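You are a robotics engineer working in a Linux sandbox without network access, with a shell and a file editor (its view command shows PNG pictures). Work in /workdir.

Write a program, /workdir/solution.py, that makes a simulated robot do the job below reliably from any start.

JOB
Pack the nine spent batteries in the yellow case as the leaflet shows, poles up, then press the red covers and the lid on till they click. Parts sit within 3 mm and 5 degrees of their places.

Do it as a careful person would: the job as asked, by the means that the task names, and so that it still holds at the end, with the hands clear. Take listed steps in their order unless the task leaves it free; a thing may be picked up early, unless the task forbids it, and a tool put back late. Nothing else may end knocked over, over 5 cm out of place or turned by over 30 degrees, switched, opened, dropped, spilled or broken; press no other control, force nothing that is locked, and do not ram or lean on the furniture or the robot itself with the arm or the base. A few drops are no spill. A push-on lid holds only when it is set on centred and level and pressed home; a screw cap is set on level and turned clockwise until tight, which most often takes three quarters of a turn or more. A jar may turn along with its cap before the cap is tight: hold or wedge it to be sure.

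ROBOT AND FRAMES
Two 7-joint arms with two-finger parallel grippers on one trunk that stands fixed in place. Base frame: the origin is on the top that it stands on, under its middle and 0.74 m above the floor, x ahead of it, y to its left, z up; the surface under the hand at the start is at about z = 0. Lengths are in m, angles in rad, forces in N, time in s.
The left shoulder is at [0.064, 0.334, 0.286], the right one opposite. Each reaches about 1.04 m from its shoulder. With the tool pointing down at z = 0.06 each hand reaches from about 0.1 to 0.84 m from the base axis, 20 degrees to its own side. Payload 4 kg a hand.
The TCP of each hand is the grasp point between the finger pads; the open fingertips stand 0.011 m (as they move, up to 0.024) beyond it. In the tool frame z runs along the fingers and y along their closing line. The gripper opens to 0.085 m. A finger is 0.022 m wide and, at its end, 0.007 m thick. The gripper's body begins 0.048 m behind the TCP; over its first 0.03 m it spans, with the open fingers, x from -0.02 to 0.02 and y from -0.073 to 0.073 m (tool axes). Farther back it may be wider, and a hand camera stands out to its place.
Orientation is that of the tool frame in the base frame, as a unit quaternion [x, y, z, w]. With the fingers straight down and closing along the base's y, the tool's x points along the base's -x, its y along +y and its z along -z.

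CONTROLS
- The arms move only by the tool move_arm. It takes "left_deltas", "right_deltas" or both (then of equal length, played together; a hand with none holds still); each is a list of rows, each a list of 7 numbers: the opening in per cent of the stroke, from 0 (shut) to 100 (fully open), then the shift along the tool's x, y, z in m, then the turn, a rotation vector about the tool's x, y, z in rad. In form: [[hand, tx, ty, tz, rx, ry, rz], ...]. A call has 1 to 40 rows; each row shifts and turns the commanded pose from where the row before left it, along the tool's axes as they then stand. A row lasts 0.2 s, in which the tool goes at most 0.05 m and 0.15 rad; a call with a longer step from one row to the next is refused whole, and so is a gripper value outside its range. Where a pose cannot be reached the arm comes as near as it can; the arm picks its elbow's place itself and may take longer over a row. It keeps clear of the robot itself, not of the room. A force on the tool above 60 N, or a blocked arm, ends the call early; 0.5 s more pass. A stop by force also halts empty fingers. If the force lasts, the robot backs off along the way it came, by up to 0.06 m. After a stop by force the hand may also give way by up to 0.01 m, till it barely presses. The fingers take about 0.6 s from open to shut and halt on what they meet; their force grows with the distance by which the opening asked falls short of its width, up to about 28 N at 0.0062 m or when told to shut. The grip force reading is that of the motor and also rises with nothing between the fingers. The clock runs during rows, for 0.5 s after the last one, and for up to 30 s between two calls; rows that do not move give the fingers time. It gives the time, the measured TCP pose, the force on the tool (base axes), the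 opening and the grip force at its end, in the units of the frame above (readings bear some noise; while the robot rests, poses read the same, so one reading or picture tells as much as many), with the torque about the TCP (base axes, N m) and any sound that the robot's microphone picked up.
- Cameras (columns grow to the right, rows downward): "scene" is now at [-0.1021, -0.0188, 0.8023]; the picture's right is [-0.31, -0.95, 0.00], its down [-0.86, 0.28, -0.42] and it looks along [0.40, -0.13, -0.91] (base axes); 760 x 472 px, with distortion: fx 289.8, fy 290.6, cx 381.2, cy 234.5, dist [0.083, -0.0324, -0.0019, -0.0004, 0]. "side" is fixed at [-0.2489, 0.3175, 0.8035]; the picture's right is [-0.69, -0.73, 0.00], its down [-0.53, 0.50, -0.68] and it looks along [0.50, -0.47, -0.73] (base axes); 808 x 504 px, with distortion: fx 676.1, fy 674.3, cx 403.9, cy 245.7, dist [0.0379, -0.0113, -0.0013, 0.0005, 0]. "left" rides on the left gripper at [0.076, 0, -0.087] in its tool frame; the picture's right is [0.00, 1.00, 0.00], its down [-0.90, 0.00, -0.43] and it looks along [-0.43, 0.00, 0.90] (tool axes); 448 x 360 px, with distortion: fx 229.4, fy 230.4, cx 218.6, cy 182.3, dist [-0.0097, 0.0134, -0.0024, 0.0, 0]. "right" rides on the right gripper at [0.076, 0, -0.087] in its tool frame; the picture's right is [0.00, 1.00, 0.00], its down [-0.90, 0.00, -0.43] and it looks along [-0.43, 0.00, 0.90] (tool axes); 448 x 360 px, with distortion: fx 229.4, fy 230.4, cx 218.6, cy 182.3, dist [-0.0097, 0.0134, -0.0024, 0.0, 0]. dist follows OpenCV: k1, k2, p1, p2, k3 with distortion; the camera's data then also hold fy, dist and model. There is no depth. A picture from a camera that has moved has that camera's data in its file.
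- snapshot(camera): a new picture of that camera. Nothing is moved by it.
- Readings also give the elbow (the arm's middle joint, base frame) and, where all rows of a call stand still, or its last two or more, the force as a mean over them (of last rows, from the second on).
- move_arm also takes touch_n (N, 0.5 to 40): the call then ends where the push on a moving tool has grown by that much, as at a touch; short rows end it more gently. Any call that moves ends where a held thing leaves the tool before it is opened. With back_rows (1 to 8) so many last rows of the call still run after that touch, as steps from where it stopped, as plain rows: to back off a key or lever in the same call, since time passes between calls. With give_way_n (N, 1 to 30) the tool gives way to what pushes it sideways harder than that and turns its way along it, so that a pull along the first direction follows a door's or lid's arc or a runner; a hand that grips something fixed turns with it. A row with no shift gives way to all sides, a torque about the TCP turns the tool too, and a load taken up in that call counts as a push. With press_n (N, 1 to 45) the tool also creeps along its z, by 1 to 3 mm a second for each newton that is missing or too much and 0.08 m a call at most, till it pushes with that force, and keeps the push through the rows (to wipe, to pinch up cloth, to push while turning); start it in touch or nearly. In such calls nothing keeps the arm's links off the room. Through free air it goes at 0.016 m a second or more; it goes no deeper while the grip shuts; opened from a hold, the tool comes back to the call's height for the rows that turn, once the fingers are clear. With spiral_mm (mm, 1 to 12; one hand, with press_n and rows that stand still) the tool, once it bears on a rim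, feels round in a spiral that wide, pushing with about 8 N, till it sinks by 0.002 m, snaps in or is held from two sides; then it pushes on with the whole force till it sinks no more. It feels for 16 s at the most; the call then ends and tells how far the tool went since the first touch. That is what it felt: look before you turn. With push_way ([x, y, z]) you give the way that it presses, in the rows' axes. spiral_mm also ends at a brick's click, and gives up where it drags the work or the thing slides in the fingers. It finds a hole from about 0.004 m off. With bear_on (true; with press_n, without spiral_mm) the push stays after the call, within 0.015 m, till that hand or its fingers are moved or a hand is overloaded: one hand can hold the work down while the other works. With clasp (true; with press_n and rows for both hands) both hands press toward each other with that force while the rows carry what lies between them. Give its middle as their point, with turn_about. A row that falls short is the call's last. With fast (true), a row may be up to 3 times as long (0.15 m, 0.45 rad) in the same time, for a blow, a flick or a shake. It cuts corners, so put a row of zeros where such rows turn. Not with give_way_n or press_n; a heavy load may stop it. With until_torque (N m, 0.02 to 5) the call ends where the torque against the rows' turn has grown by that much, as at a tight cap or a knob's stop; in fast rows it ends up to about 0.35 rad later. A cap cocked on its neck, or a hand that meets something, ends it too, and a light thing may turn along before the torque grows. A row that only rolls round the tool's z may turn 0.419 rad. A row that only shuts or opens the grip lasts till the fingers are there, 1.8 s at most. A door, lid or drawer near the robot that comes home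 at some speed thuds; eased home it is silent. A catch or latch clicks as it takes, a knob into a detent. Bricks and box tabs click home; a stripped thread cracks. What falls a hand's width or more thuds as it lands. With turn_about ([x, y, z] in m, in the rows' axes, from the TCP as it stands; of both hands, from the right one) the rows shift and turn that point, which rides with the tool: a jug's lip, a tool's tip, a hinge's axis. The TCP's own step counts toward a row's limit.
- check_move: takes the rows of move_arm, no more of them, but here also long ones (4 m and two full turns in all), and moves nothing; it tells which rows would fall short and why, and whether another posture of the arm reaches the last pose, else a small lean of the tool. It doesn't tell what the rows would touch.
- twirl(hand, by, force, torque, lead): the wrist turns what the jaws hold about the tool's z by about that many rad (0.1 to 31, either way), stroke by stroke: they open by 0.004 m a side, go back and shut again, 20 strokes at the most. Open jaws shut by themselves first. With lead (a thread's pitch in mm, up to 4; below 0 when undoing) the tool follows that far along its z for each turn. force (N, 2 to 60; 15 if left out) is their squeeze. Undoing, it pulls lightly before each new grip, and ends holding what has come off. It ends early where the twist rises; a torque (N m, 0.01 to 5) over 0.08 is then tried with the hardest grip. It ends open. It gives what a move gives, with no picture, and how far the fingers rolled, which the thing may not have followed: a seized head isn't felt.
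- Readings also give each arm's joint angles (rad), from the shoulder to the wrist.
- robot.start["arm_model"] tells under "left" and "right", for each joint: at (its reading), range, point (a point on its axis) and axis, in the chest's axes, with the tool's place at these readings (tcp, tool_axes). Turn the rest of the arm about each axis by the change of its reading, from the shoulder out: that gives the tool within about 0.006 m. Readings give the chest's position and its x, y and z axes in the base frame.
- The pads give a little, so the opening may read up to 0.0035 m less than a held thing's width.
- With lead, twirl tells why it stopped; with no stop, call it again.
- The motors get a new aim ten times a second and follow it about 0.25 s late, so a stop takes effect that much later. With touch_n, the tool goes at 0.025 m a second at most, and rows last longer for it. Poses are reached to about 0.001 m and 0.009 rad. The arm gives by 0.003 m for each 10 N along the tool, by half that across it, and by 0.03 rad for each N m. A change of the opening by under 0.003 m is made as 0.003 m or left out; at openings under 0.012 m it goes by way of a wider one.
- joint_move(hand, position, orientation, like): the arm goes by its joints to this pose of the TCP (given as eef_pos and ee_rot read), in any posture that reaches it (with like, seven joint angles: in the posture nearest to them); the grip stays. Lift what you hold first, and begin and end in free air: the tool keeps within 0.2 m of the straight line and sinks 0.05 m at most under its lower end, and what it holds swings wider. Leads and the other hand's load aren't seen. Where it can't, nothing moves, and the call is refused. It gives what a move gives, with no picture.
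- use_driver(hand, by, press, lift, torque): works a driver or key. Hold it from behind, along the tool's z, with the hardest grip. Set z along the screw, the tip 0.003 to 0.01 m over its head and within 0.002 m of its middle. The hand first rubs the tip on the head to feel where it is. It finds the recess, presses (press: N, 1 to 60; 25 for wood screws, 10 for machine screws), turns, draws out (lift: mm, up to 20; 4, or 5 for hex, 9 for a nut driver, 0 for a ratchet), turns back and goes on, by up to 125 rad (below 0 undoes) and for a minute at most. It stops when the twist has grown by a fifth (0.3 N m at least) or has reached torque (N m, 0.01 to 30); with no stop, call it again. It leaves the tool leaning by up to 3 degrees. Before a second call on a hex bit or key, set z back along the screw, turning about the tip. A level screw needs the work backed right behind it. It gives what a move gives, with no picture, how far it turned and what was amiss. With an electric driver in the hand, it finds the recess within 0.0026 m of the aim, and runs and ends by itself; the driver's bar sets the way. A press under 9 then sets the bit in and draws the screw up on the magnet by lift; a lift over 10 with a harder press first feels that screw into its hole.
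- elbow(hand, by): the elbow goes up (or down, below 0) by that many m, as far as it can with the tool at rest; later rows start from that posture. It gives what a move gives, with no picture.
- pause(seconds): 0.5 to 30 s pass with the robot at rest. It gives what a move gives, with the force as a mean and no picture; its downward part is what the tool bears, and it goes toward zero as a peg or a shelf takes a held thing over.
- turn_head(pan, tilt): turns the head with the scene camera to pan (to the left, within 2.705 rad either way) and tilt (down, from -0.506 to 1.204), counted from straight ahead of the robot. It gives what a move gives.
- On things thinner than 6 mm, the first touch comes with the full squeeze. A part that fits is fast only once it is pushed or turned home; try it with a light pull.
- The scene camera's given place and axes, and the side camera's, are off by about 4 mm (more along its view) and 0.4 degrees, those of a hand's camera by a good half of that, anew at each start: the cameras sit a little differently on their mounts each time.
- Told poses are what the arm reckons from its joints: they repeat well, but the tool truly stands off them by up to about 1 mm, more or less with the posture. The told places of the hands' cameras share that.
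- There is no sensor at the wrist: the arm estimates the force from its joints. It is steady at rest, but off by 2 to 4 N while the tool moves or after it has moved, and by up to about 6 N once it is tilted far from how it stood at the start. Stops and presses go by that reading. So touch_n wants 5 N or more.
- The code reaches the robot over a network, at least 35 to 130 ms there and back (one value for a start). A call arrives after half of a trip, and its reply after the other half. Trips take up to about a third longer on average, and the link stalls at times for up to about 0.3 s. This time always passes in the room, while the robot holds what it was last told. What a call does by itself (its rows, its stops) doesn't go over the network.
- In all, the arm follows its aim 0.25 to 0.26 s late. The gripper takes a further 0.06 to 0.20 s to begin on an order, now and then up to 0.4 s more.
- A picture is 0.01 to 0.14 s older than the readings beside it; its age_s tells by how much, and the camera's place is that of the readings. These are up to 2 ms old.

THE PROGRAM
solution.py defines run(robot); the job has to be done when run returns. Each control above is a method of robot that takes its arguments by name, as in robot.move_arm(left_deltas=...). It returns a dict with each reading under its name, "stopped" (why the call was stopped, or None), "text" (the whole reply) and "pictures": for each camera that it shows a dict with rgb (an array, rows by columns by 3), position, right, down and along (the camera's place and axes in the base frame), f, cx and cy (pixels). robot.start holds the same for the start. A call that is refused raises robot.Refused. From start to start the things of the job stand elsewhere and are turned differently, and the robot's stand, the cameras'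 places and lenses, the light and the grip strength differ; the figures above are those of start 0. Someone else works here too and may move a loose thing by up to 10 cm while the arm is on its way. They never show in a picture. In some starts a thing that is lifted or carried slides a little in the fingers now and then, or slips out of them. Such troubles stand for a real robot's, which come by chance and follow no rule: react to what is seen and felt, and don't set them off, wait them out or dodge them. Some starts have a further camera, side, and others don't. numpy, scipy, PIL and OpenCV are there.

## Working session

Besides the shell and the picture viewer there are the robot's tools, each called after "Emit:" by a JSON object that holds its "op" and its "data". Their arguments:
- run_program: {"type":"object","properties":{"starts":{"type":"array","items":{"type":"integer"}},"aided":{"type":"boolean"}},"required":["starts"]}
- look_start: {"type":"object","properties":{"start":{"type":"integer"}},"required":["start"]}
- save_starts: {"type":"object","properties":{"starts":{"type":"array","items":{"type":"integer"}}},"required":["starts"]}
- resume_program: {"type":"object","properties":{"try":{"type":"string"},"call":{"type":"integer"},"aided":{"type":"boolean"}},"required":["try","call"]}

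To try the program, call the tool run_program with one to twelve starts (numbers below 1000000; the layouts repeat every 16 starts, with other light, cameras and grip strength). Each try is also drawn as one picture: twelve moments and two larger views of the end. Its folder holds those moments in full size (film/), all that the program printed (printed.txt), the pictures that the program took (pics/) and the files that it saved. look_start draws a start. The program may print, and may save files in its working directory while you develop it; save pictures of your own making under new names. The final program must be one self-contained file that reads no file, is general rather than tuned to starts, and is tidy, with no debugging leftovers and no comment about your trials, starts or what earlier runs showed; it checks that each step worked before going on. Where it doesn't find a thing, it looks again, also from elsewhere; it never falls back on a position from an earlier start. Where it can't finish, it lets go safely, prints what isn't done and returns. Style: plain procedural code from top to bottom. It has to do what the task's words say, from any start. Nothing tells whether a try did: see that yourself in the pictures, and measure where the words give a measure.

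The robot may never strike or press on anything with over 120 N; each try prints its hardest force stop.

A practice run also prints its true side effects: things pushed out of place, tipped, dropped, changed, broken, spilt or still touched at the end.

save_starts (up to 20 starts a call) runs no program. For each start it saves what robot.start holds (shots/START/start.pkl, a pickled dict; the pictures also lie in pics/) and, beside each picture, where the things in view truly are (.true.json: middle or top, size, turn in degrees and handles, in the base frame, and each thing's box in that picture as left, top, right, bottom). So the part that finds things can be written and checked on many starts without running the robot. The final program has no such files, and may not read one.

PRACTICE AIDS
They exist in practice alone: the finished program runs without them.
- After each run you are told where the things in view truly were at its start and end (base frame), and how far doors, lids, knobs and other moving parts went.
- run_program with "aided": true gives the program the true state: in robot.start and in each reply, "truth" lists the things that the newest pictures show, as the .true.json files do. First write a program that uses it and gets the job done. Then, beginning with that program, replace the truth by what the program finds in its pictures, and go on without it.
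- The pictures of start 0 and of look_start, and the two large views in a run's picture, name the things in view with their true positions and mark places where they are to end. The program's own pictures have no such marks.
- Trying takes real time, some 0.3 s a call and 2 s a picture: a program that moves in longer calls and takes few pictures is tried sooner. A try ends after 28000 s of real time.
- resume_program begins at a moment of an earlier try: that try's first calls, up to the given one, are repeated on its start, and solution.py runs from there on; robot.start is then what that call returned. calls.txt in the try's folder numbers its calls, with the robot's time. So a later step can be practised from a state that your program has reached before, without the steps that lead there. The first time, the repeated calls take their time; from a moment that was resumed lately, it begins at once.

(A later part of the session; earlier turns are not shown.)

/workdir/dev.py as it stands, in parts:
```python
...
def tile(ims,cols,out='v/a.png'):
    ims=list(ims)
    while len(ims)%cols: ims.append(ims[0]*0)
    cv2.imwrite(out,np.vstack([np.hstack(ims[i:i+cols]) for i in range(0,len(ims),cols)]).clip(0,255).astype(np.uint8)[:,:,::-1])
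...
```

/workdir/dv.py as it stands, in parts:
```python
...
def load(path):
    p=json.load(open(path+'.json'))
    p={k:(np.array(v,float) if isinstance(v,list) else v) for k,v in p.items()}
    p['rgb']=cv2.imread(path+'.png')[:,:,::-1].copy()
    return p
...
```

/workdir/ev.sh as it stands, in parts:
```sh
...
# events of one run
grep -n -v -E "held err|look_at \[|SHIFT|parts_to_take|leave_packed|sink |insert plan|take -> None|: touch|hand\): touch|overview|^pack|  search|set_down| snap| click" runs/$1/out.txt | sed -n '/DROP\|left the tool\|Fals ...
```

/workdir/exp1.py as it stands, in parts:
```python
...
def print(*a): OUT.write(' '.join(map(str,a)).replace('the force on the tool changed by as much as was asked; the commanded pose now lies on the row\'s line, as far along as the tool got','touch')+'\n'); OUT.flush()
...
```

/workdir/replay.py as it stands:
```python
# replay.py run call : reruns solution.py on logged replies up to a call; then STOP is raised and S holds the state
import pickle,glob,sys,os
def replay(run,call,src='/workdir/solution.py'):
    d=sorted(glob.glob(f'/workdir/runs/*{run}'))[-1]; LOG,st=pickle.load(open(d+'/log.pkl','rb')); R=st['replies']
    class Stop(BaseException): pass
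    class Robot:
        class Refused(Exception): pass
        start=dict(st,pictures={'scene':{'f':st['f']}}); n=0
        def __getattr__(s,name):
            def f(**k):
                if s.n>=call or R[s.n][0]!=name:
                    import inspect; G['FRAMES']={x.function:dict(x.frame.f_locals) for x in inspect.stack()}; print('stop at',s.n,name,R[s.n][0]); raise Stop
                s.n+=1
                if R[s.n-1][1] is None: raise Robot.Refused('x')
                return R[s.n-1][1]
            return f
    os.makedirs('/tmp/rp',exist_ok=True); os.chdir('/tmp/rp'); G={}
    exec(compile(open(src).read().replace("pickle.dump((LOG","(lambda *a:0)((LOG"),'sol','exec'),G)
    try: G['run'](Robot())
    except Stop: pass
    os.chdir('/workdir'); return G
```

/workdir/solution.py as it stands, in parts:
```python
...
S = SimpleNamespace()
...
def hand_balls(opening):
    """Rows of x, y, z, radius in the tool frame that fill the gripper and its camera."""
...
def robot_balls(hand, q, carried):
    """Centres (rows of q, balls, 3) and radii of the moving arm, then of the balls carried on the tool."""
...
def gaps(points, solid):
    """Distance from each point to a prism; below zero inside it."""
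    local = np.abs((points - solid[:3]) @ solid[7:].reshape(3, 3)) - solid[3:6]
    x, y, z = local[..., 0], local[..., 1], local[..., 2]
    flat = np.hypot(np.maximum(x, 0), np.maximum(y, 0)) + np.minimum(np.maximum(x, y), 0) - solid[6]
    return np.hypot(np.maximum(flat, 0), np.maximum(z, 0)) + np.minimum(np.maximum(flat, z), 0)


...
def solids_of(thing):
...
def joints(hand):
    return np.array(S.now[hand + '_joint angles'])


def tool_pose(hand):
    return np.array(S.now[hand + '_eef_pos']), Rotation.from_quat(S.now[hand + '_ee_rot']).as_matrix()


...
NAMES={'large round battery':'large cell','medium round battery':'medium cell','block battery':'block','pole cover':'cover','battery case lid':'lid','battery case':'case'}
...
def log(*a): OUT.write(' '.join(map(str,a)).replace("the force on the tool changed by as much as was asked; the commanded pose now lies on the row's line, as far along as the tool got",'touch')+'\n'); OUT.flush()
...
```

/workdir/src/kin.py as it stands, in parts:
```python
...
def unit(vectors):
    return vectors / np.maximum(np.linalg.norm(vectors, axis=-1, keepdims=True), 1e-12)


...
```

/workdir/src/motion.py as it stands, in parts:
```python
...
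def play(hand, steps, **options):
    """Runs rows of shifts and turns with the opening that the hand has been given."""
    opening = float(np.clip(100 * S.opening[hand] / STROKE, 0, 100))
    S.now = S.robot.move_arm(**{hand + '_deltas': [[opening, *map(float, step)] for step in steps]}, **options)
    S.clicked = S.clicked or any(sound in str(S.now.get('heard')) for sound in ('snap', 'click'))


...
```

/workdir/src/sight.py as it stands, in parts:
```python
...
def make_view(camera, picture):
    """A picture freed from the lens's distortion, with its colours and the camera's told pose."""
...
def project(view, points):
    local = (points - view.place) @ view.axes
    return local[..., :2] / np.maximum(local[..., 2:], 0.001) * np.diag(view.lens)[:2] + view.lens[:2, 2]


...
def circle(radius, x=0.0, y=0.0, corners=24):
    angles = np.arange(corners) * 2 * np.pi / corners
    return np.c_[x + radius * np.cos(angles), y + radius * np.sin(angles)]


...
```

View /workdir/v/a.png

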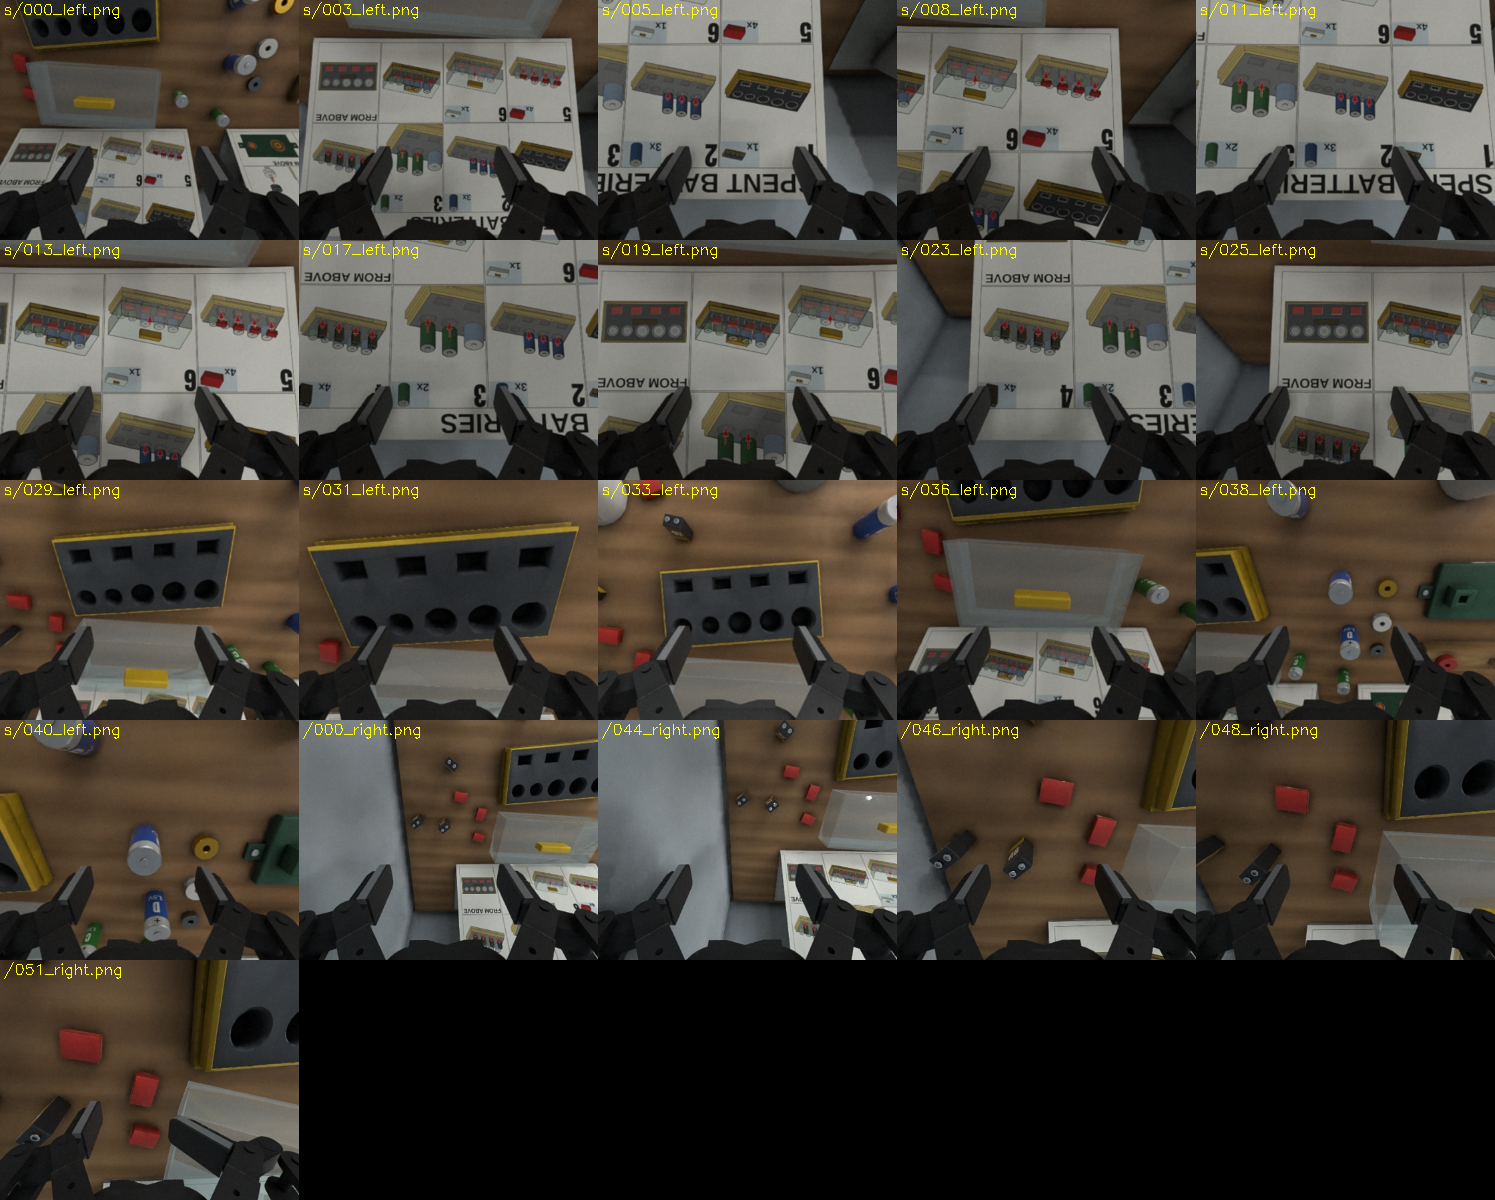

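```bash
cd /workdir && python3 -c "
import cv2,glob,numpy as np
def c(f,x0,y0,w,h,s,rot=True):
    im=cv2.imread('runs/003_start0/pics/'+f)[y0:y0+h,x0:x0+w]
    im=(255*(im/255.)**.65).astype(np.uint8)
    im=cv2.resize(im,None,fx=s,fy=s,interpolation=cv2.INTER_LANCZOS4)
    return im[::-1,::-1] if rot else im
a=c('023_left.png',120,80,130,100,5); b=c('025_left.png',140,250,130,100,5); d=c('046_right.png',30,160,130,100,5,False); e=c('046_right.png',130,160,130,100,5,False)
cv2.imwrite('v/a.png',np.vstack([np.hstack([a,b]),np.hstack([d,e])]))
"
```

```text
(no output)
```

View /workdir/v/a.png

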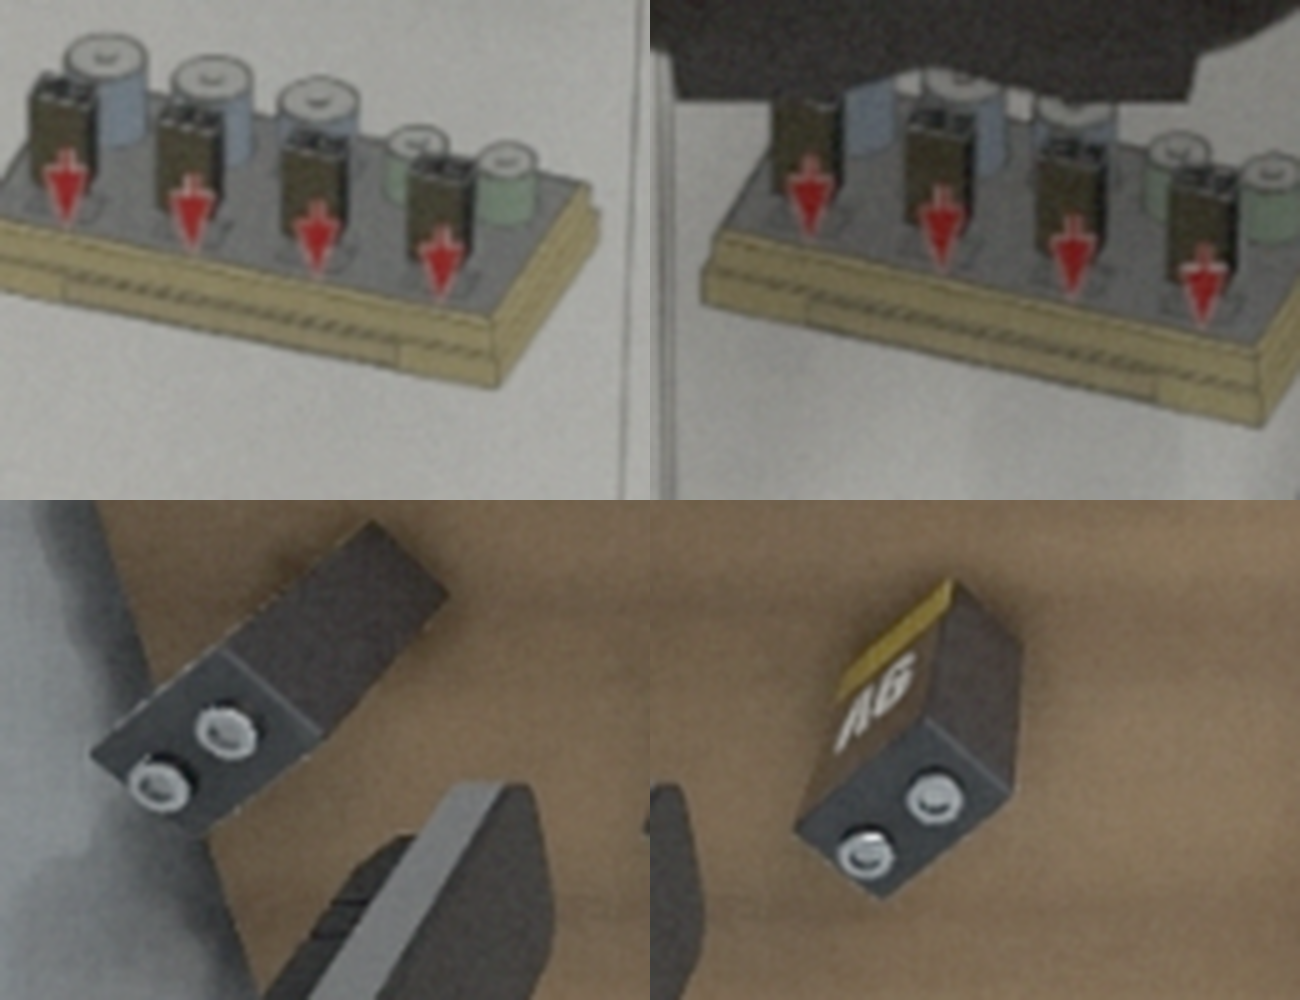

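```bash
cd /workdir && for d in runs/027_*; do grep -B3 -A1 SPIRAL $d/out.txt | grep -E "move_arm|held err|sink" | sed "s/  */ /g; s/stopped in row . (.* hand)//; s/\.\([] ]\)/\1/g; s/move_arm//" | cut -c1-150; done | head -110
```

```text
 pic81 held err[-0.3 0 0.2] tilt0 yaw-0 case err[-0.8 0.1 0.5] tilt0 yaw1
 sink right cover [0.205 0.005 0.074] # 290 cpu 22
 # 292  r [205.5 6.2 78 ] F [0.8, -2.0, 0.4] w 0.0219 : touch 
 # 293  SPIRAL r [204.9 5.7 74.6] F [-2.0, -0.5, 5.7] w 0.0219 
 # 294  r [204.8 5.6 73.7] F [1.0, -1.0, -2.1] w 0.0219 : touch snap
 pic86 held err[-1.1 -0.2 -0.2] tilt0 yaw-0 case err[-0.8 0.1 0.5] tilt0 yaw1
 sink right cover [ 0.203 -0.051 0.073] # 311 cpu 23
 # 313  r [203.5 -50.6 77.5] F [1.2, -1.0, 0.5] w 0.0308 : touch 
 # 314  SPIRAL r [202.2 -48.9 73.7] F [5.4, -8.9, 7.2] w 0.0308 
 # 315  r [202.6 -49.6 73.9] F [1.2, -3.0, 1.7] w 0.0308 : touch 
 sink left lid [ 0.236 -0.084 0.108] # 431 cpu 40
 # 433  l [236.2 -85.3 122 ] F [-1.9, 0.1, -2.1] w 0.0159 : touch 
 # 434  SPIRAL l [234.8 -79.6 108.8] F [4.2, -2.3, 6.2] w 0.0159 
 # 435  l [235 -79.8 108.9] F [-1.6, -1.3, -0.3] w 0.0159 : touch 
 pic53 held err[-1.4 0.5 -2.4] tilt0 yaw-0 case err[ 1.2 -0.6 0.5] tilt0 yaw1
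 sink right block [ 0.268 -0.395 0.063] # 189 cpu 21
 # 191  r [ 268.6 -396 89.1] F [0.4, 0.2, 0.1] w 0.026 : touch 
 # 192  SPIRAL r [ 269.4 -394.3 66 ] F [2.5, -1.9, 1.2] w 0.026 : it sank and bears again, or is held from two sides; the commanded pose is now the me
 # 193  r [ 269.6 -394.6 65.8] F [-0.7, -0.7, 0.1] w 0.026 : touch 
 pic78 held err[0.4 0.1 0.4] tilt0 yaw-0 case err[ 0.9 -0.7 0.5] tilt0 yaw1
 sink right cover [ 0.267 -0.45 0.074] # 289 cpu 26
 # 291  r [ 267.3 -450.2 80.9] F [-1.2, -0.5, 0.1] w 0.022 : touch 
 # 292  SPIRAL r [ 266.7 -453 77.8] F [1.1, 0.4, 0.4] w 0.022 : it sank and bears again, or is held from two sides; the commanded pose is now the meas
 # 293  r [ 267.1 -452.6 77.6] F [0.1, 0.4, 1.4] w 0.022 : touch 
 pic72 held err[ 0.3 -0.6 -0.3] tilt1 yaw0 case err[ 0 -0.6 0.5] tilt0 yaw0
 sink right cover [ 0.265 -0.02 0.073] # 268 cpu 18
 # 270  r [264.9 -19.7 77 ] F [-0.9, -1.2, 1.9] w 0.0308 : touch 
 # 271  SPIRAL r [265.2 -20.3 73.6] F [-3.8, 2.5, 11.0] w 0.0308 
 # 272  r [265 -20.4 73.7] F [-1.1, -2.0, 2.1] w 0.0308 : touch 
 pic77 held err[-2.5 -0.1 -0 ] tilt1 yaw0 case err[-0.4 -0.2 0.5] tilt0 yaw0
 sink right cover [ 0.265 -0.076 0.073] # 290 cpu 19
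 # 292  r [265.5 -76.5 77.2] F [0.2, -0.8, 0.8] w 0.0308 : touch 
 # 293  SPIRAL r [268.3 -75.3 73.3] F [-2.4, -0.6, 10.8] w 0.0308 
 # 294  r [267.7 -75.8 72.4] F [-0.7, -1.2, 1.2] w 0.0308 : touch snap
 pic76 held err[-0.1 1.2 0.5] tilt0 yaw1 case err[ 0 -1 0.5] tilt0 yaw-0
 sink right cover [ 0.184 -0.043 0.074] # 289 cpu 22
 # 291  r [183.5 -43.7 79.5] F [0.2, 1.9, 0.4] w 0.0219 : touch 
 # 292  SPIRAL r [184.4 -45.6 74.3] F [-1.6, 0.3, 1.1] w 0.0219 : it sank and bears again, or is held from two sides; the commanded pose is now the me
 # 293  r [184.4 -45.6 74.2] F [-1.5, 0.9, 1.2] w 0.0219 : touch 
 pic81 held err[ 0.2 -1.3 -0.1] tilt1 yaw-1 case err[ 0 -1 0.5] tilt0 yaw-0
 sink left cover [ 0.179 -0.1 0.073] # 315 cpu 23
 # 317  l [ 179.4 -100.3 77.6] F [-0.2, 0.7, 1.7] w 0.0219 : touch 
 # 318  SPIRAL l [ 178.7 -100 74 ] F [3.4, -0.6, 9.4] w 0.0219 
 # 319  l [178.8 -99.5 74.2] F [1.6, -1.0, 3.5] w 0.0219 : touch 
 pic37 held err[ 1.4 2.3 -0.2] tilt1 case err[0.6 0.7 0.5] tilt0 yaw0
 sink right large cell [ 0.265 -0.111 0.062] # 122 cpu 12
 # 124  r [ 264 -111.8 85.5] F [-1.7, -2.0, 0.6] w 0.0328 : touch 
 # 125  SPIRAL r [ 263.6 -112.2 62.3] F [-1.7, -1.2, 3.8] w 0.0328 : it sank and bears again, or is held from two sides; the commanded pose is now the
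 # 126  r [ 263.8 -112.3 62.4] F [-1.7, -1.2, 3.7] w 0.0328 : touch 
 pic52 held err[1.2 0.2 0.6] tilt0 yaw0 case err[ 0.3 -0.4 0.5] tilt0 yaw0
 sink right block [ 0.205 -0.021 0.061] # 187 cpu 15
 # 189  r [204.5 -21.2 84.3] F [-2.3, -0.6, 0.9] w 0.0261 : touch 
 # 190  SPIRAL r [203.6 -21.7 61 ] F [-2.2, 0.0, 2.9] w 0.0261 : it sank and bears again, or is held from two sides; the commanded pose is now the mea
 # 191  r [203.6 -21.7 61 ] F [-2.1, -0.3, 2.6] w 0.0261 : touch 
 pic57 held err[ 1 0.7 -0.6] tilt0 yaw0 case err[-0 0.3 0.5] tilt0 yaw0
 sink right block [ 0.205 -0.078 0.06 ] # 208 cpu 16
 # 210  r [204.8 -77.5 83.7] F [-2.2, -1.2, 2.5] w 0.0261 : touch 
 # 211  SPIRAL r [204.1 -77.1 60.4] F [-2.1, -0.7, 3.3] w 0.0261 : it sank and bears again, or is held from two sides; the commanded pose is now the m
 # 212  r [204.2 -77 60.4] F [-1.6, -0.4, 2.4] w 0.0261 : touch 
 pic62 held err[-0.5 0.4 -0.4] tilt0 yaw0 case err[-0.3 0.9 0.5] tilt0 yaw0
 sink left block [ 0.204 -0.131 0.064] # 232 cpu 17
 # 234  l [ 203.9 -131.4 86.1] F [-0.1, 1.3, -0.7] w 0.0168 : touch 
 # 235  SPIRAL l [ 203.1 -129.6 64 ] F [-0.7, 0.0, 0.6] w 0.0168 : it sank and bears again, or is held from two sides; the commanded pose is now the m
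 pic72 held err[0.1 2.9 0.6] tilt0 yaw0 case err[-0.4 -0.2 0.5] tilt0 yaw0
 sink right cover [ 0.205 -0.02 0.074] # 275 cpu 19
 # 277  r [204.9 -19.4 81.3] F [-1.8, -2.2, 2.5] w 0.022 : touch 
 # 278  SPIRAL r [204.9 -24 74.4] F [0.2, 0.0, 3.0] w 0.022 : it sank and bears again, or is held from two sides; the commanded pose is now the measur
 # 279  r [204.9 -23.9 74.4] F [0.4, -1.2, 2.9] w 0.022 : touch 
 pic82 held err[0.4 2.9 0.5] tilt0 yaw0 case err[-0.4 -0.5 0.5] tilt0 yaw0
 sink right cover [ 0.204 -0.129 0.075] # 323 cpu 20
 # 325  r [ 204.2 -128.3 81.3] F [-2.6, -0.3, 1.8] w 0.022 : touch 
 # 326  SPIRAL r [ 203.4 -131.2 76 ] F [-1.9, -1.3, 2.0] w 0.022 : it sank and bears again, or is held from two sides; the commanded pose is now the m
 # 327  r [ 203.4 -131.2 76 ] F [-3.2, -1.8, 2.7] w 0.022 : touch 
 pic47 held err[ 0.2 -0.3 -0.2] tilt0 case err[1.4 0.1 0.5] tilt0 yaw-0
 sink left medium cell [ 0.278 -0.122 0.061] # 158 cpu 15
 # 160  l [ 278.5 -121.9 83.2] F [-0.4, 0.7, 0.6] w 0.0255 : touch 
 # 161  SPIRAL l [ 277.6 -119.9 60.5] F [-0.7, -0.2, 9.4] w 0.0255 
 # 162  l [ 276.8 -120.6 60.7] F [-0.1, 1.0, 1.6] w 0.0255 : touch 
 sink right block [0.214 0.01 0.062] # 202 cpu 17
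 # 204  r [213.1 9.6 85.2] F [-1.3, -1.3, -1.3] w 0.026 : touch 
 # 205  SPIRAL r [210.7 10.1 61.4] F [-2.3, 0.1, 7.3] w 0.026 
 # 206  r [211 10.1 61.5] F [-1.7, 1.6, -1.1] w 0.026 : touch 
 pic62 held err[ 0.1 -0.1 -0.2] tilt0 yaw0 case err[-0.3 2 0.5] tilt0 yaw0
 sink left block [ 0.214 -0.046 0.062] # 226 cpu 19
 # 228  l [214.2 -45.2 84.5] F [0.3, 2.9, 1.2] w 0.0168 : touch 
 # 229  SPIRAL l [214 -44.3 61.7] F [1.1, 0.9, 2.8] w 0.0168 : it sank and bears again, or is held from two sides; the commanded pose is now the measu
 # 230  l [213.6 -44.7 61.7] F [1.0, 1.0, 1.1] w 0.0168 : touch 
 pic87 held err[0.3 0.5 0.2] tilt0 yaw0 case err[-0.2 1.2 0.5] tilt0 yaw-0
 sink left cover [ 0.215 -0.102 0.074] # 332 cpu 23
 # 334  l [ 214.6 -101.9 77.7] F [0.5, 1.6, 0.0] w 0.0221 : touch 
 # 335  SPIRAL l [214.4 -99.8 74.2] F [-2.0, -4.5, 6.4] w 0.0221 
 # 336  l [ 214.6 -100.2 74.3] F [0.2, 1.0, 2.3] w 0.0221 : touch 
 pic92 held err[-0.1 -1.2 -0.4] tilt1 yaw-0 case err[-0.3 1.2 0.5] tilt0 yaw-0
 sink left cover [ 0.216 -0.155 0.075] # 354 cpu 23
 # 356  l [ 216.2 -154.5 80.1] F [-0.7, 1.4, 1.1] w 0.0221 : touch 
 # 357  SPIRAL l [ 214.7 -150.4 76.5] F [1.7, -0.7, 1.1] w 0.0221 : it sank and bears again, or is held from two sides; the commanded pose is now the 
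 # 358  l [ 214.8 -151.8 76.2] F [0.0, 0.4, 1.3] w 0.0221 : touch 
 pic93 held err[ 0.5 -1 -0 ] tilt0 yaw0 case err[-0.2 -0.9 0.5] tilt0 yaw-0
 sink right cover [ 0.237 -0.065 0.073] # 330 cpu 24
 # 332  r [236.2 -65.4 77.5] F [0.8, 1.8, 0.3] w 0.022 : touch 
 # 333  SPIRAL r [234.8 -66.1 74.5] F [1.9, -0.6, 1.3] w 0.022 : it sank and bears again, or is held from two sides; the commanded pose is now the mea
 # 334  r [235.2 -65.9 74.2] F [0.7, 0.8, 2.7] w 0.022 : touch 
 pic109 held err[-0 -1.3 0.1] tilt0 yaw-0 case err[ 0.5 -0.9 0.5] tilt0 yaw-0
 sink left cover [ 0.239 -0.179 0.074] # 409 cpu 28
 # 411  l [ 239.6 -178.5 78.1] F [-0.7, -1.3, 1.3] w 0.022 : touch 
 # 412  SPIRAL l [ 238.6 -175.7 74.9] F [-2.7, -9.4, 8.8] w 0.022 
 pic120 held err[3.6 0.3 0.6] tilt0 yaw-0 case err[-0.5 -0.5 0.5] tilt0 yaw-0
 sink left cover [ 0.239 -0.233 0.075] # 457 cpu 32
 # 459  l [ 239.6 -233.6 80.6] F [-0.5, 0.2, 2.9] w 0.0308 : touch 
 # 460  SPIRAL l [ 234.6 -233.4 75.3] F [0.3, -0.1, 4.3] w 0.0308 : it sank and bears again, or is held from two sides; the commanded pose is now the 
```

```bash
cd /workdir && sed -n 150,200p runs/027_start100/out.txt | sed "s/  */ /g; s/\.\([] ]\)/\1/g" | cut -c1-150; cat > t28.py <<'E'
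from replay import *
for call in (358,365):
    G=replay('027_start100',call,'/workdir/runs/027_start100/solution.py'); globals().update(G)
    h='right'; q=joints(h); print(q, tool_pose(h)[0], tool_pose(h)[1][:,0], S.side_wall,S.back_wall)
    balls=hand_balls(S.opening[h]); c,r=robot_balls(h,q[None],balls)
    for name,s in [('room%d'%i,s) for i,s in enumerate(S.room)]+[(t.kind,s) for t in S.things for s in solids_of(t)]:
        g=gaps(c[0],s)-r
        if g.min()<.03: print(name,g.min().round(4),g.argmin()-(len(r)-len(balls)),c[0][g.argmin()])
    print([ (s[:6]) for s in S.leaflets])
E
python3 t28.py
```

```text
 parts_to_take cover # 320 cpu 23
 take cover[ 133 -196 6]up1 [270] # 320 cpu 23
 close_in cover[ 133 -196 6]up1 plan(left lean 0 cost 2.9) # 325 cpu 24
 insert plan(left lean 0 cost 2.9) 2 # 333 cpu 24
 pic91 held err[ 0.2 -0.4 0.4] tilt0 yaw-0 case err[-0.5 -0.2 0.5] tilt0 yaw1
 sink left cover [ 0.202 -0.106 0.073] # 336 cpu 24
 # 338 move_arm l [ 201.6 -105.9 77 ] F [-1.8, -1.2, 0.9] w 0.0219 stopped in row 4 (left hand): touch 
 leave_packed left [0 0 0.048] 2 # 338 cpu 24
 # 339 move_arm l [ 201.8 -106.1 77.2] F [-1.2, 0.0, 1.3] w 0.0219 stopped in row 5 (left hand): touch 
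 press_home cover[ 201 -107 53]up1 # 343 cpu 24
 # 347 move_arm l [ 201.9 -107.9 83.4] F [-0.4, 1.9, 3.3] w 0.0 stopped in row 11 (left hand): touch snap
pack cover 3 # 348 cpu 24
 parts_to_take cover # 348 cpu 24
 relay cover[ 549 -371 6]up1 # 348 cpu 24
 take cover[ 549 -371 6]up1 [108] # 348 cpu 25
 close_in cover[ 549 -371 6]up1 plan(right lean 0 cost 3.4) # 353 cpu 25
 # 358 move_arm r [ 548.4 -370.2 33.9] F [0.1, -1.1, -0.2] w 0.05 stopped in row 5 (right hand): touch 
 close_in -> False
 take -> None
 parts_to_take cover # 359 cpu 25
 relay cover[ 548 -371 6]up1 # 359 cpu 25
 take cover[ 548 -371 6]up1 [92] # 359 cpu 26
 close_in cover[ 548 -371 6]up1 plan(right lean 0 cost 3.0) # 360 cpu 32
 # 365 move_arm r [ 548 -370.5 26.7] F [1.7, -0.4, -0.7] w 0.05 stopped in row 6 (right hand): touch 
 close_in -> False
 take -> None
 parts_to_take cover # 366 cpu 32
 relay cover[ 548 -371 6]up1 # 366 cpu 32
 take cover[ 548 -371 6]up1 [92] # 366 cpu 33
 close_in cover[ 548 -371 6]up1 plan(right lean 0 cost 5.3) # 368 cpu 37
 set_down right ns # 376 cpu 37
 # 381 move_arm r [286.6 121 25.4] F [1.9, -1.6, 0.0] w 0.0381 stopped in row 6 (right hand): touch 
 parts_to_take cover # 384 cpu 38
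 examine pic102 cover[280 119 6]up1 m0.43 -> cover[280 120 6]up1 m0.65 err[-0 0.3 0.5] tilt0 yaw2
 take cover[280 120 6]up1 [90] # 393 cpu 39
 close_in cover[280 120 6]up1 plan(left lean 0 cost 2.2) # 398 cpu 39
 insert plan(left lean 0 cost 2.2) 3 # 406 cpu 40
 pic106 held err[0.1 0.2 0.3] tilt1 yaw-0 case err[-0.3 -0.2 0.5] tilt0 yaw0
 sink left cover [ 0.2 -0.163 0.074] # 409 cpu 40
 # 411 move_arm l [ 200.4 -163.2 74.8] F [-1.2, -1.0, 0.8] w 0.0219 stopped in row 5 (left hand): touch 
 leave_packed left [0 0 0.048] 3 # 411 cpu 40
 # 412 move_arm l [ 200.4 -163.7 73.7] F [-2.2, -0.2, 0.5] w 0.0219 stopped in row 6 (left hand): touch snap
pack lid 0 # 416 cpu 40
 find_case_again # 416 cpu 40
 look_at [ 0.236 -0.08 0.033] (-0.1, 0.2) # 416 cpu 40
 parts_to_take lid # 419 cpu 40
 take lid[400 -94 42]up1 [84] # 419 cpu 40
 close_in lid[400 -94 42]up1 plan(left lean 0 cost 0.1) # 421 cpu 40
 pic111 SHIFT lid[399 -91 42]up1 [-0.431 4.807 0 ] err[ 0.6 -4.6 0.5] tilt0 yaw-0
 insert plan(left lean 0 cost 0.1) 0 # 429 cpu 40
 sink left lid [ 0.236 -0.084 0.108] # 431 cpu 40
stop at 358 move_arm move_arm
[-0.082  0.768  0.005  1.696 -0.007  0.675  1.895] [ 0.548 -0.37   0.034] [-0.232  0.973 -0.002] -0.45750000000001384 0.6875000000000007
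room2 0.0154 28 [ 0.56  -0.367  0.119]
cover 0.0071 6 [ 0.522 -0.384  0.017]
[array([ 0.655, -0.105,  0.073,  0.164,  0.215,  0.1  ]), array([0.655, 0.427, 0.073, 0.164, 0.212, 0.1  ])]
stop at 365 move_arm move_arm
[ 0.241  0.826  0.527  1.724 -0.586  0.745  2.405] [ 0.548 -0.37   0.027] [-0.248  0.969  0.001] -0.45750000000001384 0.6875000000000007
room2 0.0144 2 [ 0.526 -0.292  0.127]
cover 0.0058 23 [ 0.574 -0.356  0.01 ]
[array([ 0.655, -0.105,  0.073,  0.164,  0.215,  0.1  ]), array([0.655, 0.427, 0.073, 0.164, 0.212, 0.1  ])]
```

```bash
cd /workdir && cat > t28.py <<'E'
from replay import *
for call in (358,365):
    G=replay('027_start100',call,'/workdir/runs/027_start100/solution.py'); globals().update(G)
    h='right'; q=joints(h)
    balls=hand_balls(S.opening[h]); c,r=robot_balls(h,q[None],balls)
    s=S.leaflets[0]; g=gaps(c[0],s)-r
    for i in np.argsort(g)[:6]: print(i-(len(r)-len(balls)),g[i].round(4),c[0][i],r[i])
LOG,st=pickle.load(open('/workdir/runs/027_start100/log.pkl','rb'))
seen={}
for e in LOG:
    for t in e[4]:
        if t['name'] not in NAMES: seen[t['name']]=t
for t in seen.values(): print(t)
print([ (e[0],e[5]['call']) for e in LOG if 350<e[5]['call']<372],[i for i,e in enumerate(LOG) if 350<e[5]['call']<372])
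E
python3 t28.py | cut -c1-400
```

```text
stop at 358 move_arm move_arm
28 0.0154 [ 0.56  -0.367  0.119] 0.032
2 0.0162 [ 0.529 -0.29   0.134] 0.021
0 0.0187 [ 0.548 -0.37   0.149] 0.04
33 0.0238 [ 0.604 -0.357  0.112] 0.013
32 0.0246 [ 0.601 -0.358  0.096] 0.013
14 0.0253 [ 0.537 -0.373  0.119] 0.032
stop at 365 move_arm move_arm
2 0.0144 [ 0.526 -0.292  0.127] 0.021
28 0.0162 [ 0.558 -0.368  0.112] 0.032
0 0.0184 [ 0.546 -0.371  0.142] 0.04
33 0.024 [ 0.602 -0.357  0.105] 0.013
32 0.0248 [ 0.599 -0.358  0.089] 0.013
14 0.0254 [ 0.535 -0.374  0.112] 0.032
{'name': 'battery leaflet', 'centre': [0.578, -0.105, 0.133], 'size': [0.42, 0.193, 0.265], 'yaw': -90.0, 'tilt': 0, 'foot_top_z': [0.0, 0.265]}
{'name': 'spindle thumb nut', 'centre': [0.228, 0.24, 0.008], 'size': [0.03, 0.03, 0.016], 'yaw': -90.0, 'tilt': 0, 'foot_top_z': [0.0, 0.016]}
{'name': 'guide pulley', 'centre': [0.298, 0.24, 0.007], 'size': [0.034, 0.034, 0.014], 'yaw': -90.0, 'tilt': 0, 'foot_top_z': [0.0, 0.014]}
{'name': 'drag weight', 'centre': [0.368, 0.24, 0.006], 'size': [0.03, 0.03, 0.011], 'yaw': -90.0, 'tilt': 0, 'foot_top_z': [0.0, 0.011]}
[('right', 355), ('right', 357), ('right', 362), ('right', 364), ('right', 370)] [93, 94, 95, 96, 97]
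```

```bash
cd /workdir && cp solution.py /tmp/keep_solution.py && cat > solution.py <<'E'
import numpy as np
def run(robot):
    r=robot.start; print(r['right_eef_pos'], r['right_force'], list(r['pictures']))
    o=100*0.05/0.085
    for k in range(5):
        r=robot.move_arm(right_deltas=[[o,0,0,0.003,0,0,0]]*2+[[o,0,0,0,0,0,0]]*2,touch_n=8)
        print(np.round(r['right_eef_pos'],4), r['right_force'], r['right_wrist_torque'], (r['stopped'] or '')[:40])
        if r['right_eef_pos'][2]<0.024: break
    robot.turn_head(pan=-0.55,tilt=0.85)
    robot.snapshot(camera='scene')
    try: robot.snapshot(camera='side')
    except robot.Refused as e: print(e)
E
grep -n -E "^ *(355|356|357|358|359)\b" runs/027_start100/calls.txt | cut -c1-200
```

```text
355:355 617.0 s snapshot
356:356 619.9 s move_arm
357:357 620.0 s snapshot
358:358 622.5 s move_arm
359:359 623.9 s move_arm
```

Emit:
{"op": "resume_program", "data": {"try": "027_start100", "call": 358}}

```text
start 100: the program ran to its end; ended at 628 s after 6 calls; force stops 0; side effects: battery leaflet is still touched; picture: runs/028_start100/film.png
truly, at the start (base frame, m): battery case middle [0.236, -0.08, 0.017], turned -91.0 degrees; large round battery middle [0.123, 0.209, 0.031], turned 18.0 degrees; large round battery middle [0.402, 0.144, 0.031], turned -51.0 degrees; large round battery middle [0.299, 0.111, 0.031], turned -79.0 degrees; medium round battery middle [0.106, 0.051, 0.025], turned 161.0 degrees; medium round battery middle [0.084, -0.021, 0.025], turned 27.0 degrees; block battery middle [0.282, -0.248, 0.024], turned -66.0 degrees; block battery middle [0.205, -0.312, 0.024], turned 13.0 degrees; block battery middle [0.276, -0.386, 0.024], turned 17.0 degrees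; block battery middle [0.374, -0.257, 0.024], turned -62.0 degrees; pole cover middle [0.135, -0.196, 0.007], turned -153.0 degrees; pole cover middle [0.443, -0.345, 0.007], turned 123.0 degrees; pole cover middle [0.35, -0.314, 0.007], turned -105.0 degrees; pole cover middle [0.548, -0.369, 0.007], turned -3.0 degrees; battery case lid middle [0.4, -0.095, 0.043], turned -88.0 degrees; battery leaflet middle [0.577, -0.105, 0.133], turned -90.0 degrees
truly, at the end (base frame, m): battery case middle [0.236, -0.08, 0.017], turned -91.0 degrees; large round battery middle [0.262, -0.087, 0.039], turned -50.0 degrees; large round battery middle [0.263, -0.04, 0.039], turned -67.0 degrees; large round battery middle [0.265, 0.007, 0.039], turned -81.0 degrees; medium round battery middle [0.261, -0.13, 0.033], turned 175.0 degrees; medium round battery middle [0.261, -0.17, 0.033], turned 100.0 degrees; block battery middle [0.202, -0.051, 0.032], turned -91.0 degrees; block battery middle [0.201, -0.108, 0.032], turned 89.0 degrees; block battery middle [0.2, -0.163, 0.032], turned -92.0 degrees; block battery middle [0.203, 0.005, 0.032], turned -91.0 degrees; pole cover middle [0.201, -0.108, 0.053], turned -92.0 degrees; pole cover middle [0.202, -0.051, 0.053], turned -91.0 degrees; pole cover middle [0.203, 0.005, 0.053], turned -91.0 degrees; pole cover middle [0.548, -0.369, 0.007], turned -3.0 degrees; battery case lid middle [0.4, -0.095, 0.043], turned -88.0 degrees; battery leaflet middle [0.579, -0.105, 0.133], turned -89.0 degrees
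[0.5487, -0.3702, 0.0337] [0.1, -1.1, -0.2] []
[ 0.5479 -0.3705  0.0282] [1.0, -1.6, 1.1] [0.29, -0.05, 0.19] 
[ 0.5479 -0.3705  0.0263] [1.2, -1.1, -1.1] [0.17, 0.05, 0.13] stopped in row 3 (right hand): the force
[ 0.5483 -0.3703  0.022 ] [0.8, -1.0, 0.7] [0.25, -0.12, 0.14]
```

```bash
cd /workdir && cp /tmp/keep_solution.py solution.py; ls runs/028_start100/pics runs/028_start100/film | tail -30
```

```text
runs/028_start100/film:
00_0s.png
01_25s.png
02_60s.png
03_89s.png
04_116s.png
05_149s.png
06_212s.png
07_267s.png
08_331s.png
09_416s.png
10_583s.png
11_628s.png

runs/028_start100/pics:
411_scene.json
411_scene.png
412_side.json
412_side.png
```

View /workdir/runs/028_start100/film.png

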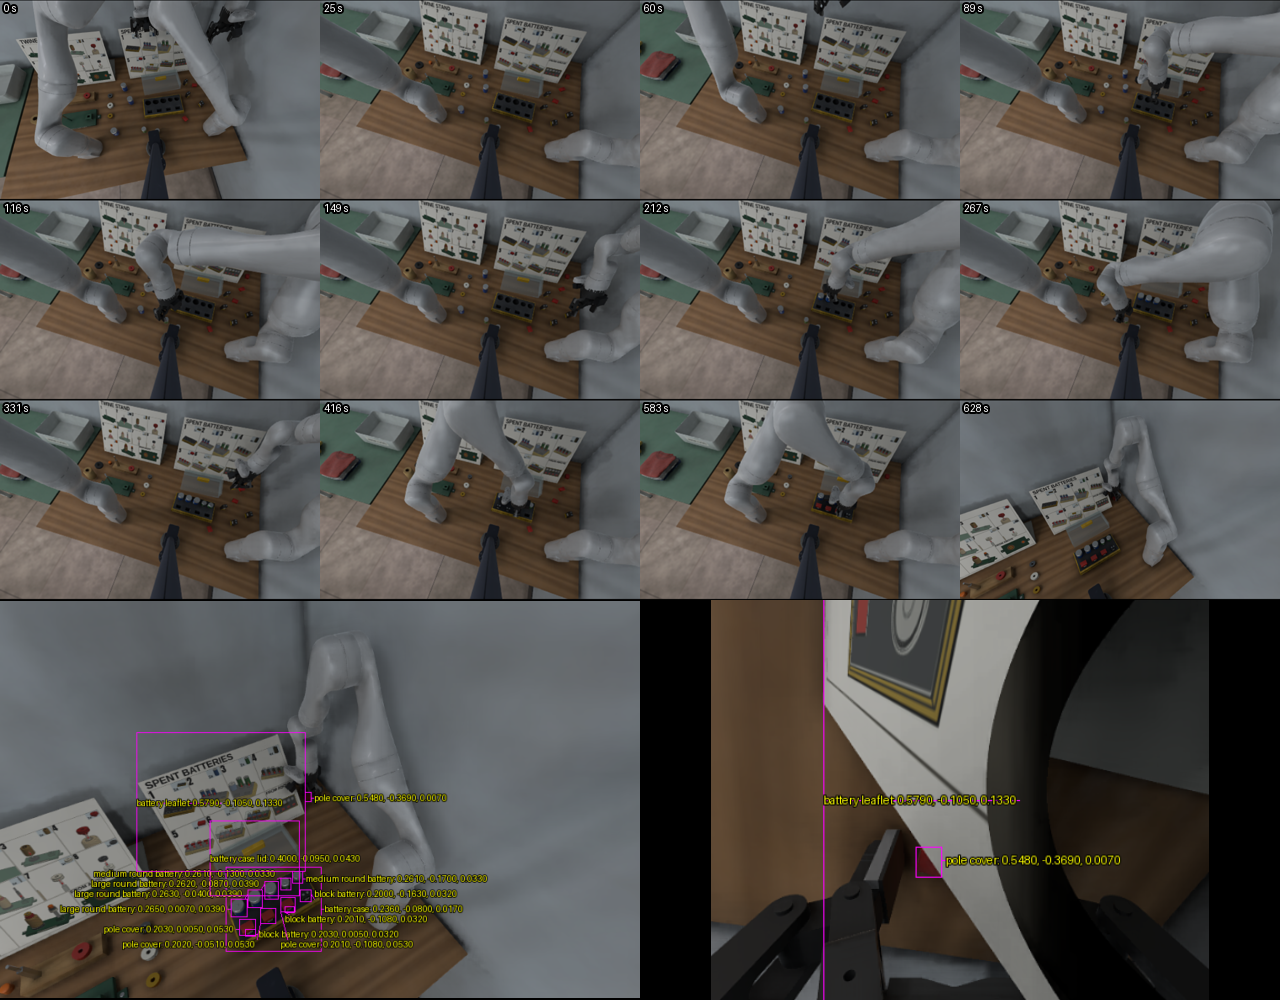

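```bash
cd /workdir && cat > t29.py <<'E'
exec(open('dev.py').read())
ims=[]
place=np.array([0.5483,-0.3703,0.022]); x=unit(np.array([-0.232,0.973,0])); z=np.array([0,0,-1.]); axes=np.stack([x,np.cross(z,x),z],1)
for n in ('411_scene','412_side'):
    j=json.load(open(f'runs/028_start100/pics/{n}.json')); j['rgb']=cv2.imread(f'runs/028_start100/pics/{n}.png')[:,:,::-1].copy()
    v=make_view('scene',j); sc=8 if 'scene' in n else 4
    c=project(v,place+[0,0,.1]); w=350//sc
    x0,y0=int(c[0]-w),int(c[1]-w); print(c)
    im=cv2.warpAffine((255*(v.rgb.clip(0,255)/255)**.7).astype(np.uint8),np.array([[sc,0,-x0*sc],[0,sc,-y0*sc]],float),(700,700),flags=cv2.INTER_CUBIC)
    for b in hand_balls(.05)[:6]:
        p=place+axes@b[:3]; u=(project(v,p)-[x0,y0])*sc; r=b[3]*v.lens[0,0]/((p-v.place)@v.axes[:,2])*sc
        cv2.circle(im,tuple(u.astype(int).tolist()),int(r),(0,255,255),1)
    ims.append(im)
tile(ims,2)
E
python3 t29.py
```

```text
[363.421 208.662]
[383.821 111.29 ]
```

View /workdir/v/a.png

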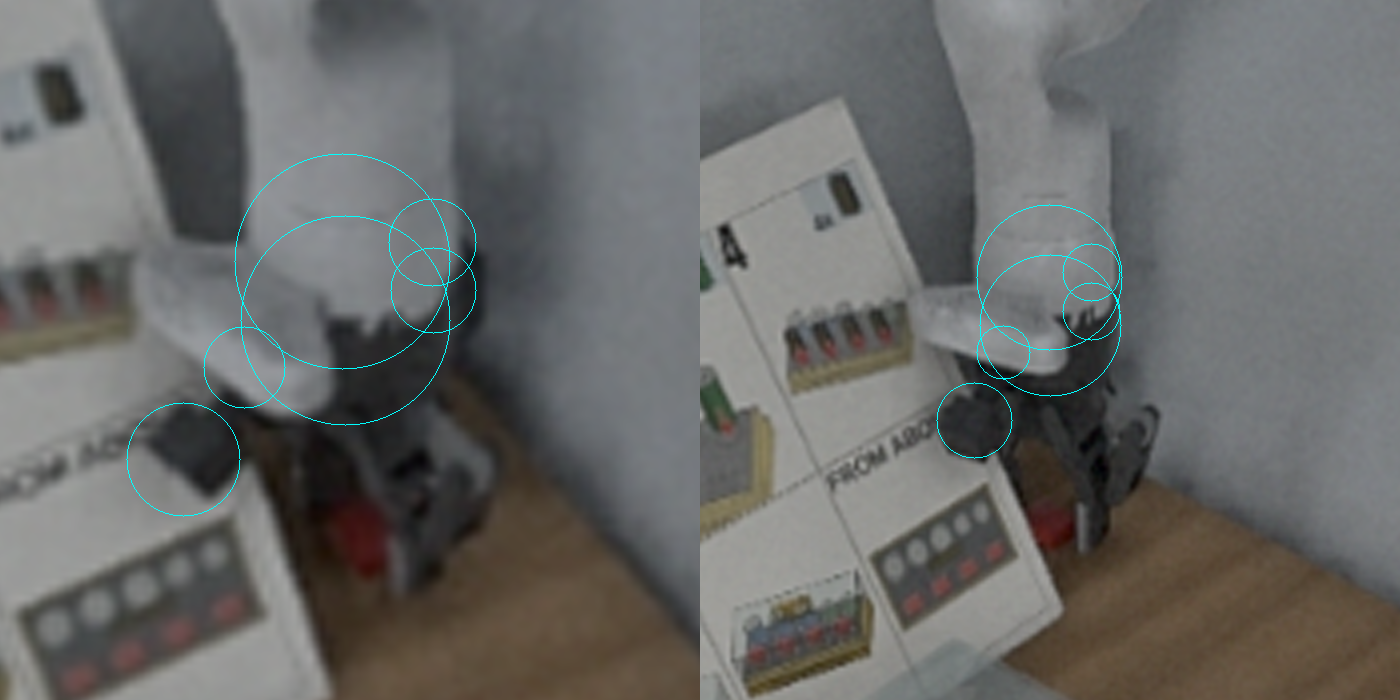

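```bash
cd /workdir && cat > t30.py <<'E'
exec(open('dev.py').read())
def view(f):
    j=json.load(open(f+'.json')); j['rgb']=cv2.imread(f+'.png')[:,:,::-1].copy(); return make_view('scene',j)
def hit(v,px,y):
    flat=(np.array(px)-v.lens[:2,2])/np.diag(v.lens)[:2]; ray=flat@v.axes[:,:2].T+v.axes[:,2]
    return v.place+ray*(y-v.place[1])/ray[1]
v=view('runs/028_start100/pics/412_side'); x0,y0=int(383.821-87),int(111.29-87)
for z in ((142,98),(363,612)): print(hit(v,(x0+z[0]/4,y0+z[1]/4),-0.315))
ims=[]
for f in ('runs/028_start100/pics/412_side','shots/0/pics/000_side' if glob.glob('shots/0/pics/000_side.png') else 'runs/003_start0/pics/052_side'):
    v=view(f); im=(255*(v.rgb.clip(0,255)/255)**.7).astype(np.uint8)
    for (d,col) in ((0.193,(255,0,0)),(0.134,(0,255,255))):
        P=np.array([[.4815,-.315,0],[.4815,.105,0],[.4815+d,.105,.265],[.4815+d,-.315,.265]])
        cv2.polylines(im,[np.round(project(v,P)).astype(np.int32)],True,col,1)
    ims.append(im)
tile(ims,1)
E
python3 t30.py
```

```text
[ 0.642 -0.315  0.259]
[ 0.49  -0.315 -0.002]
```

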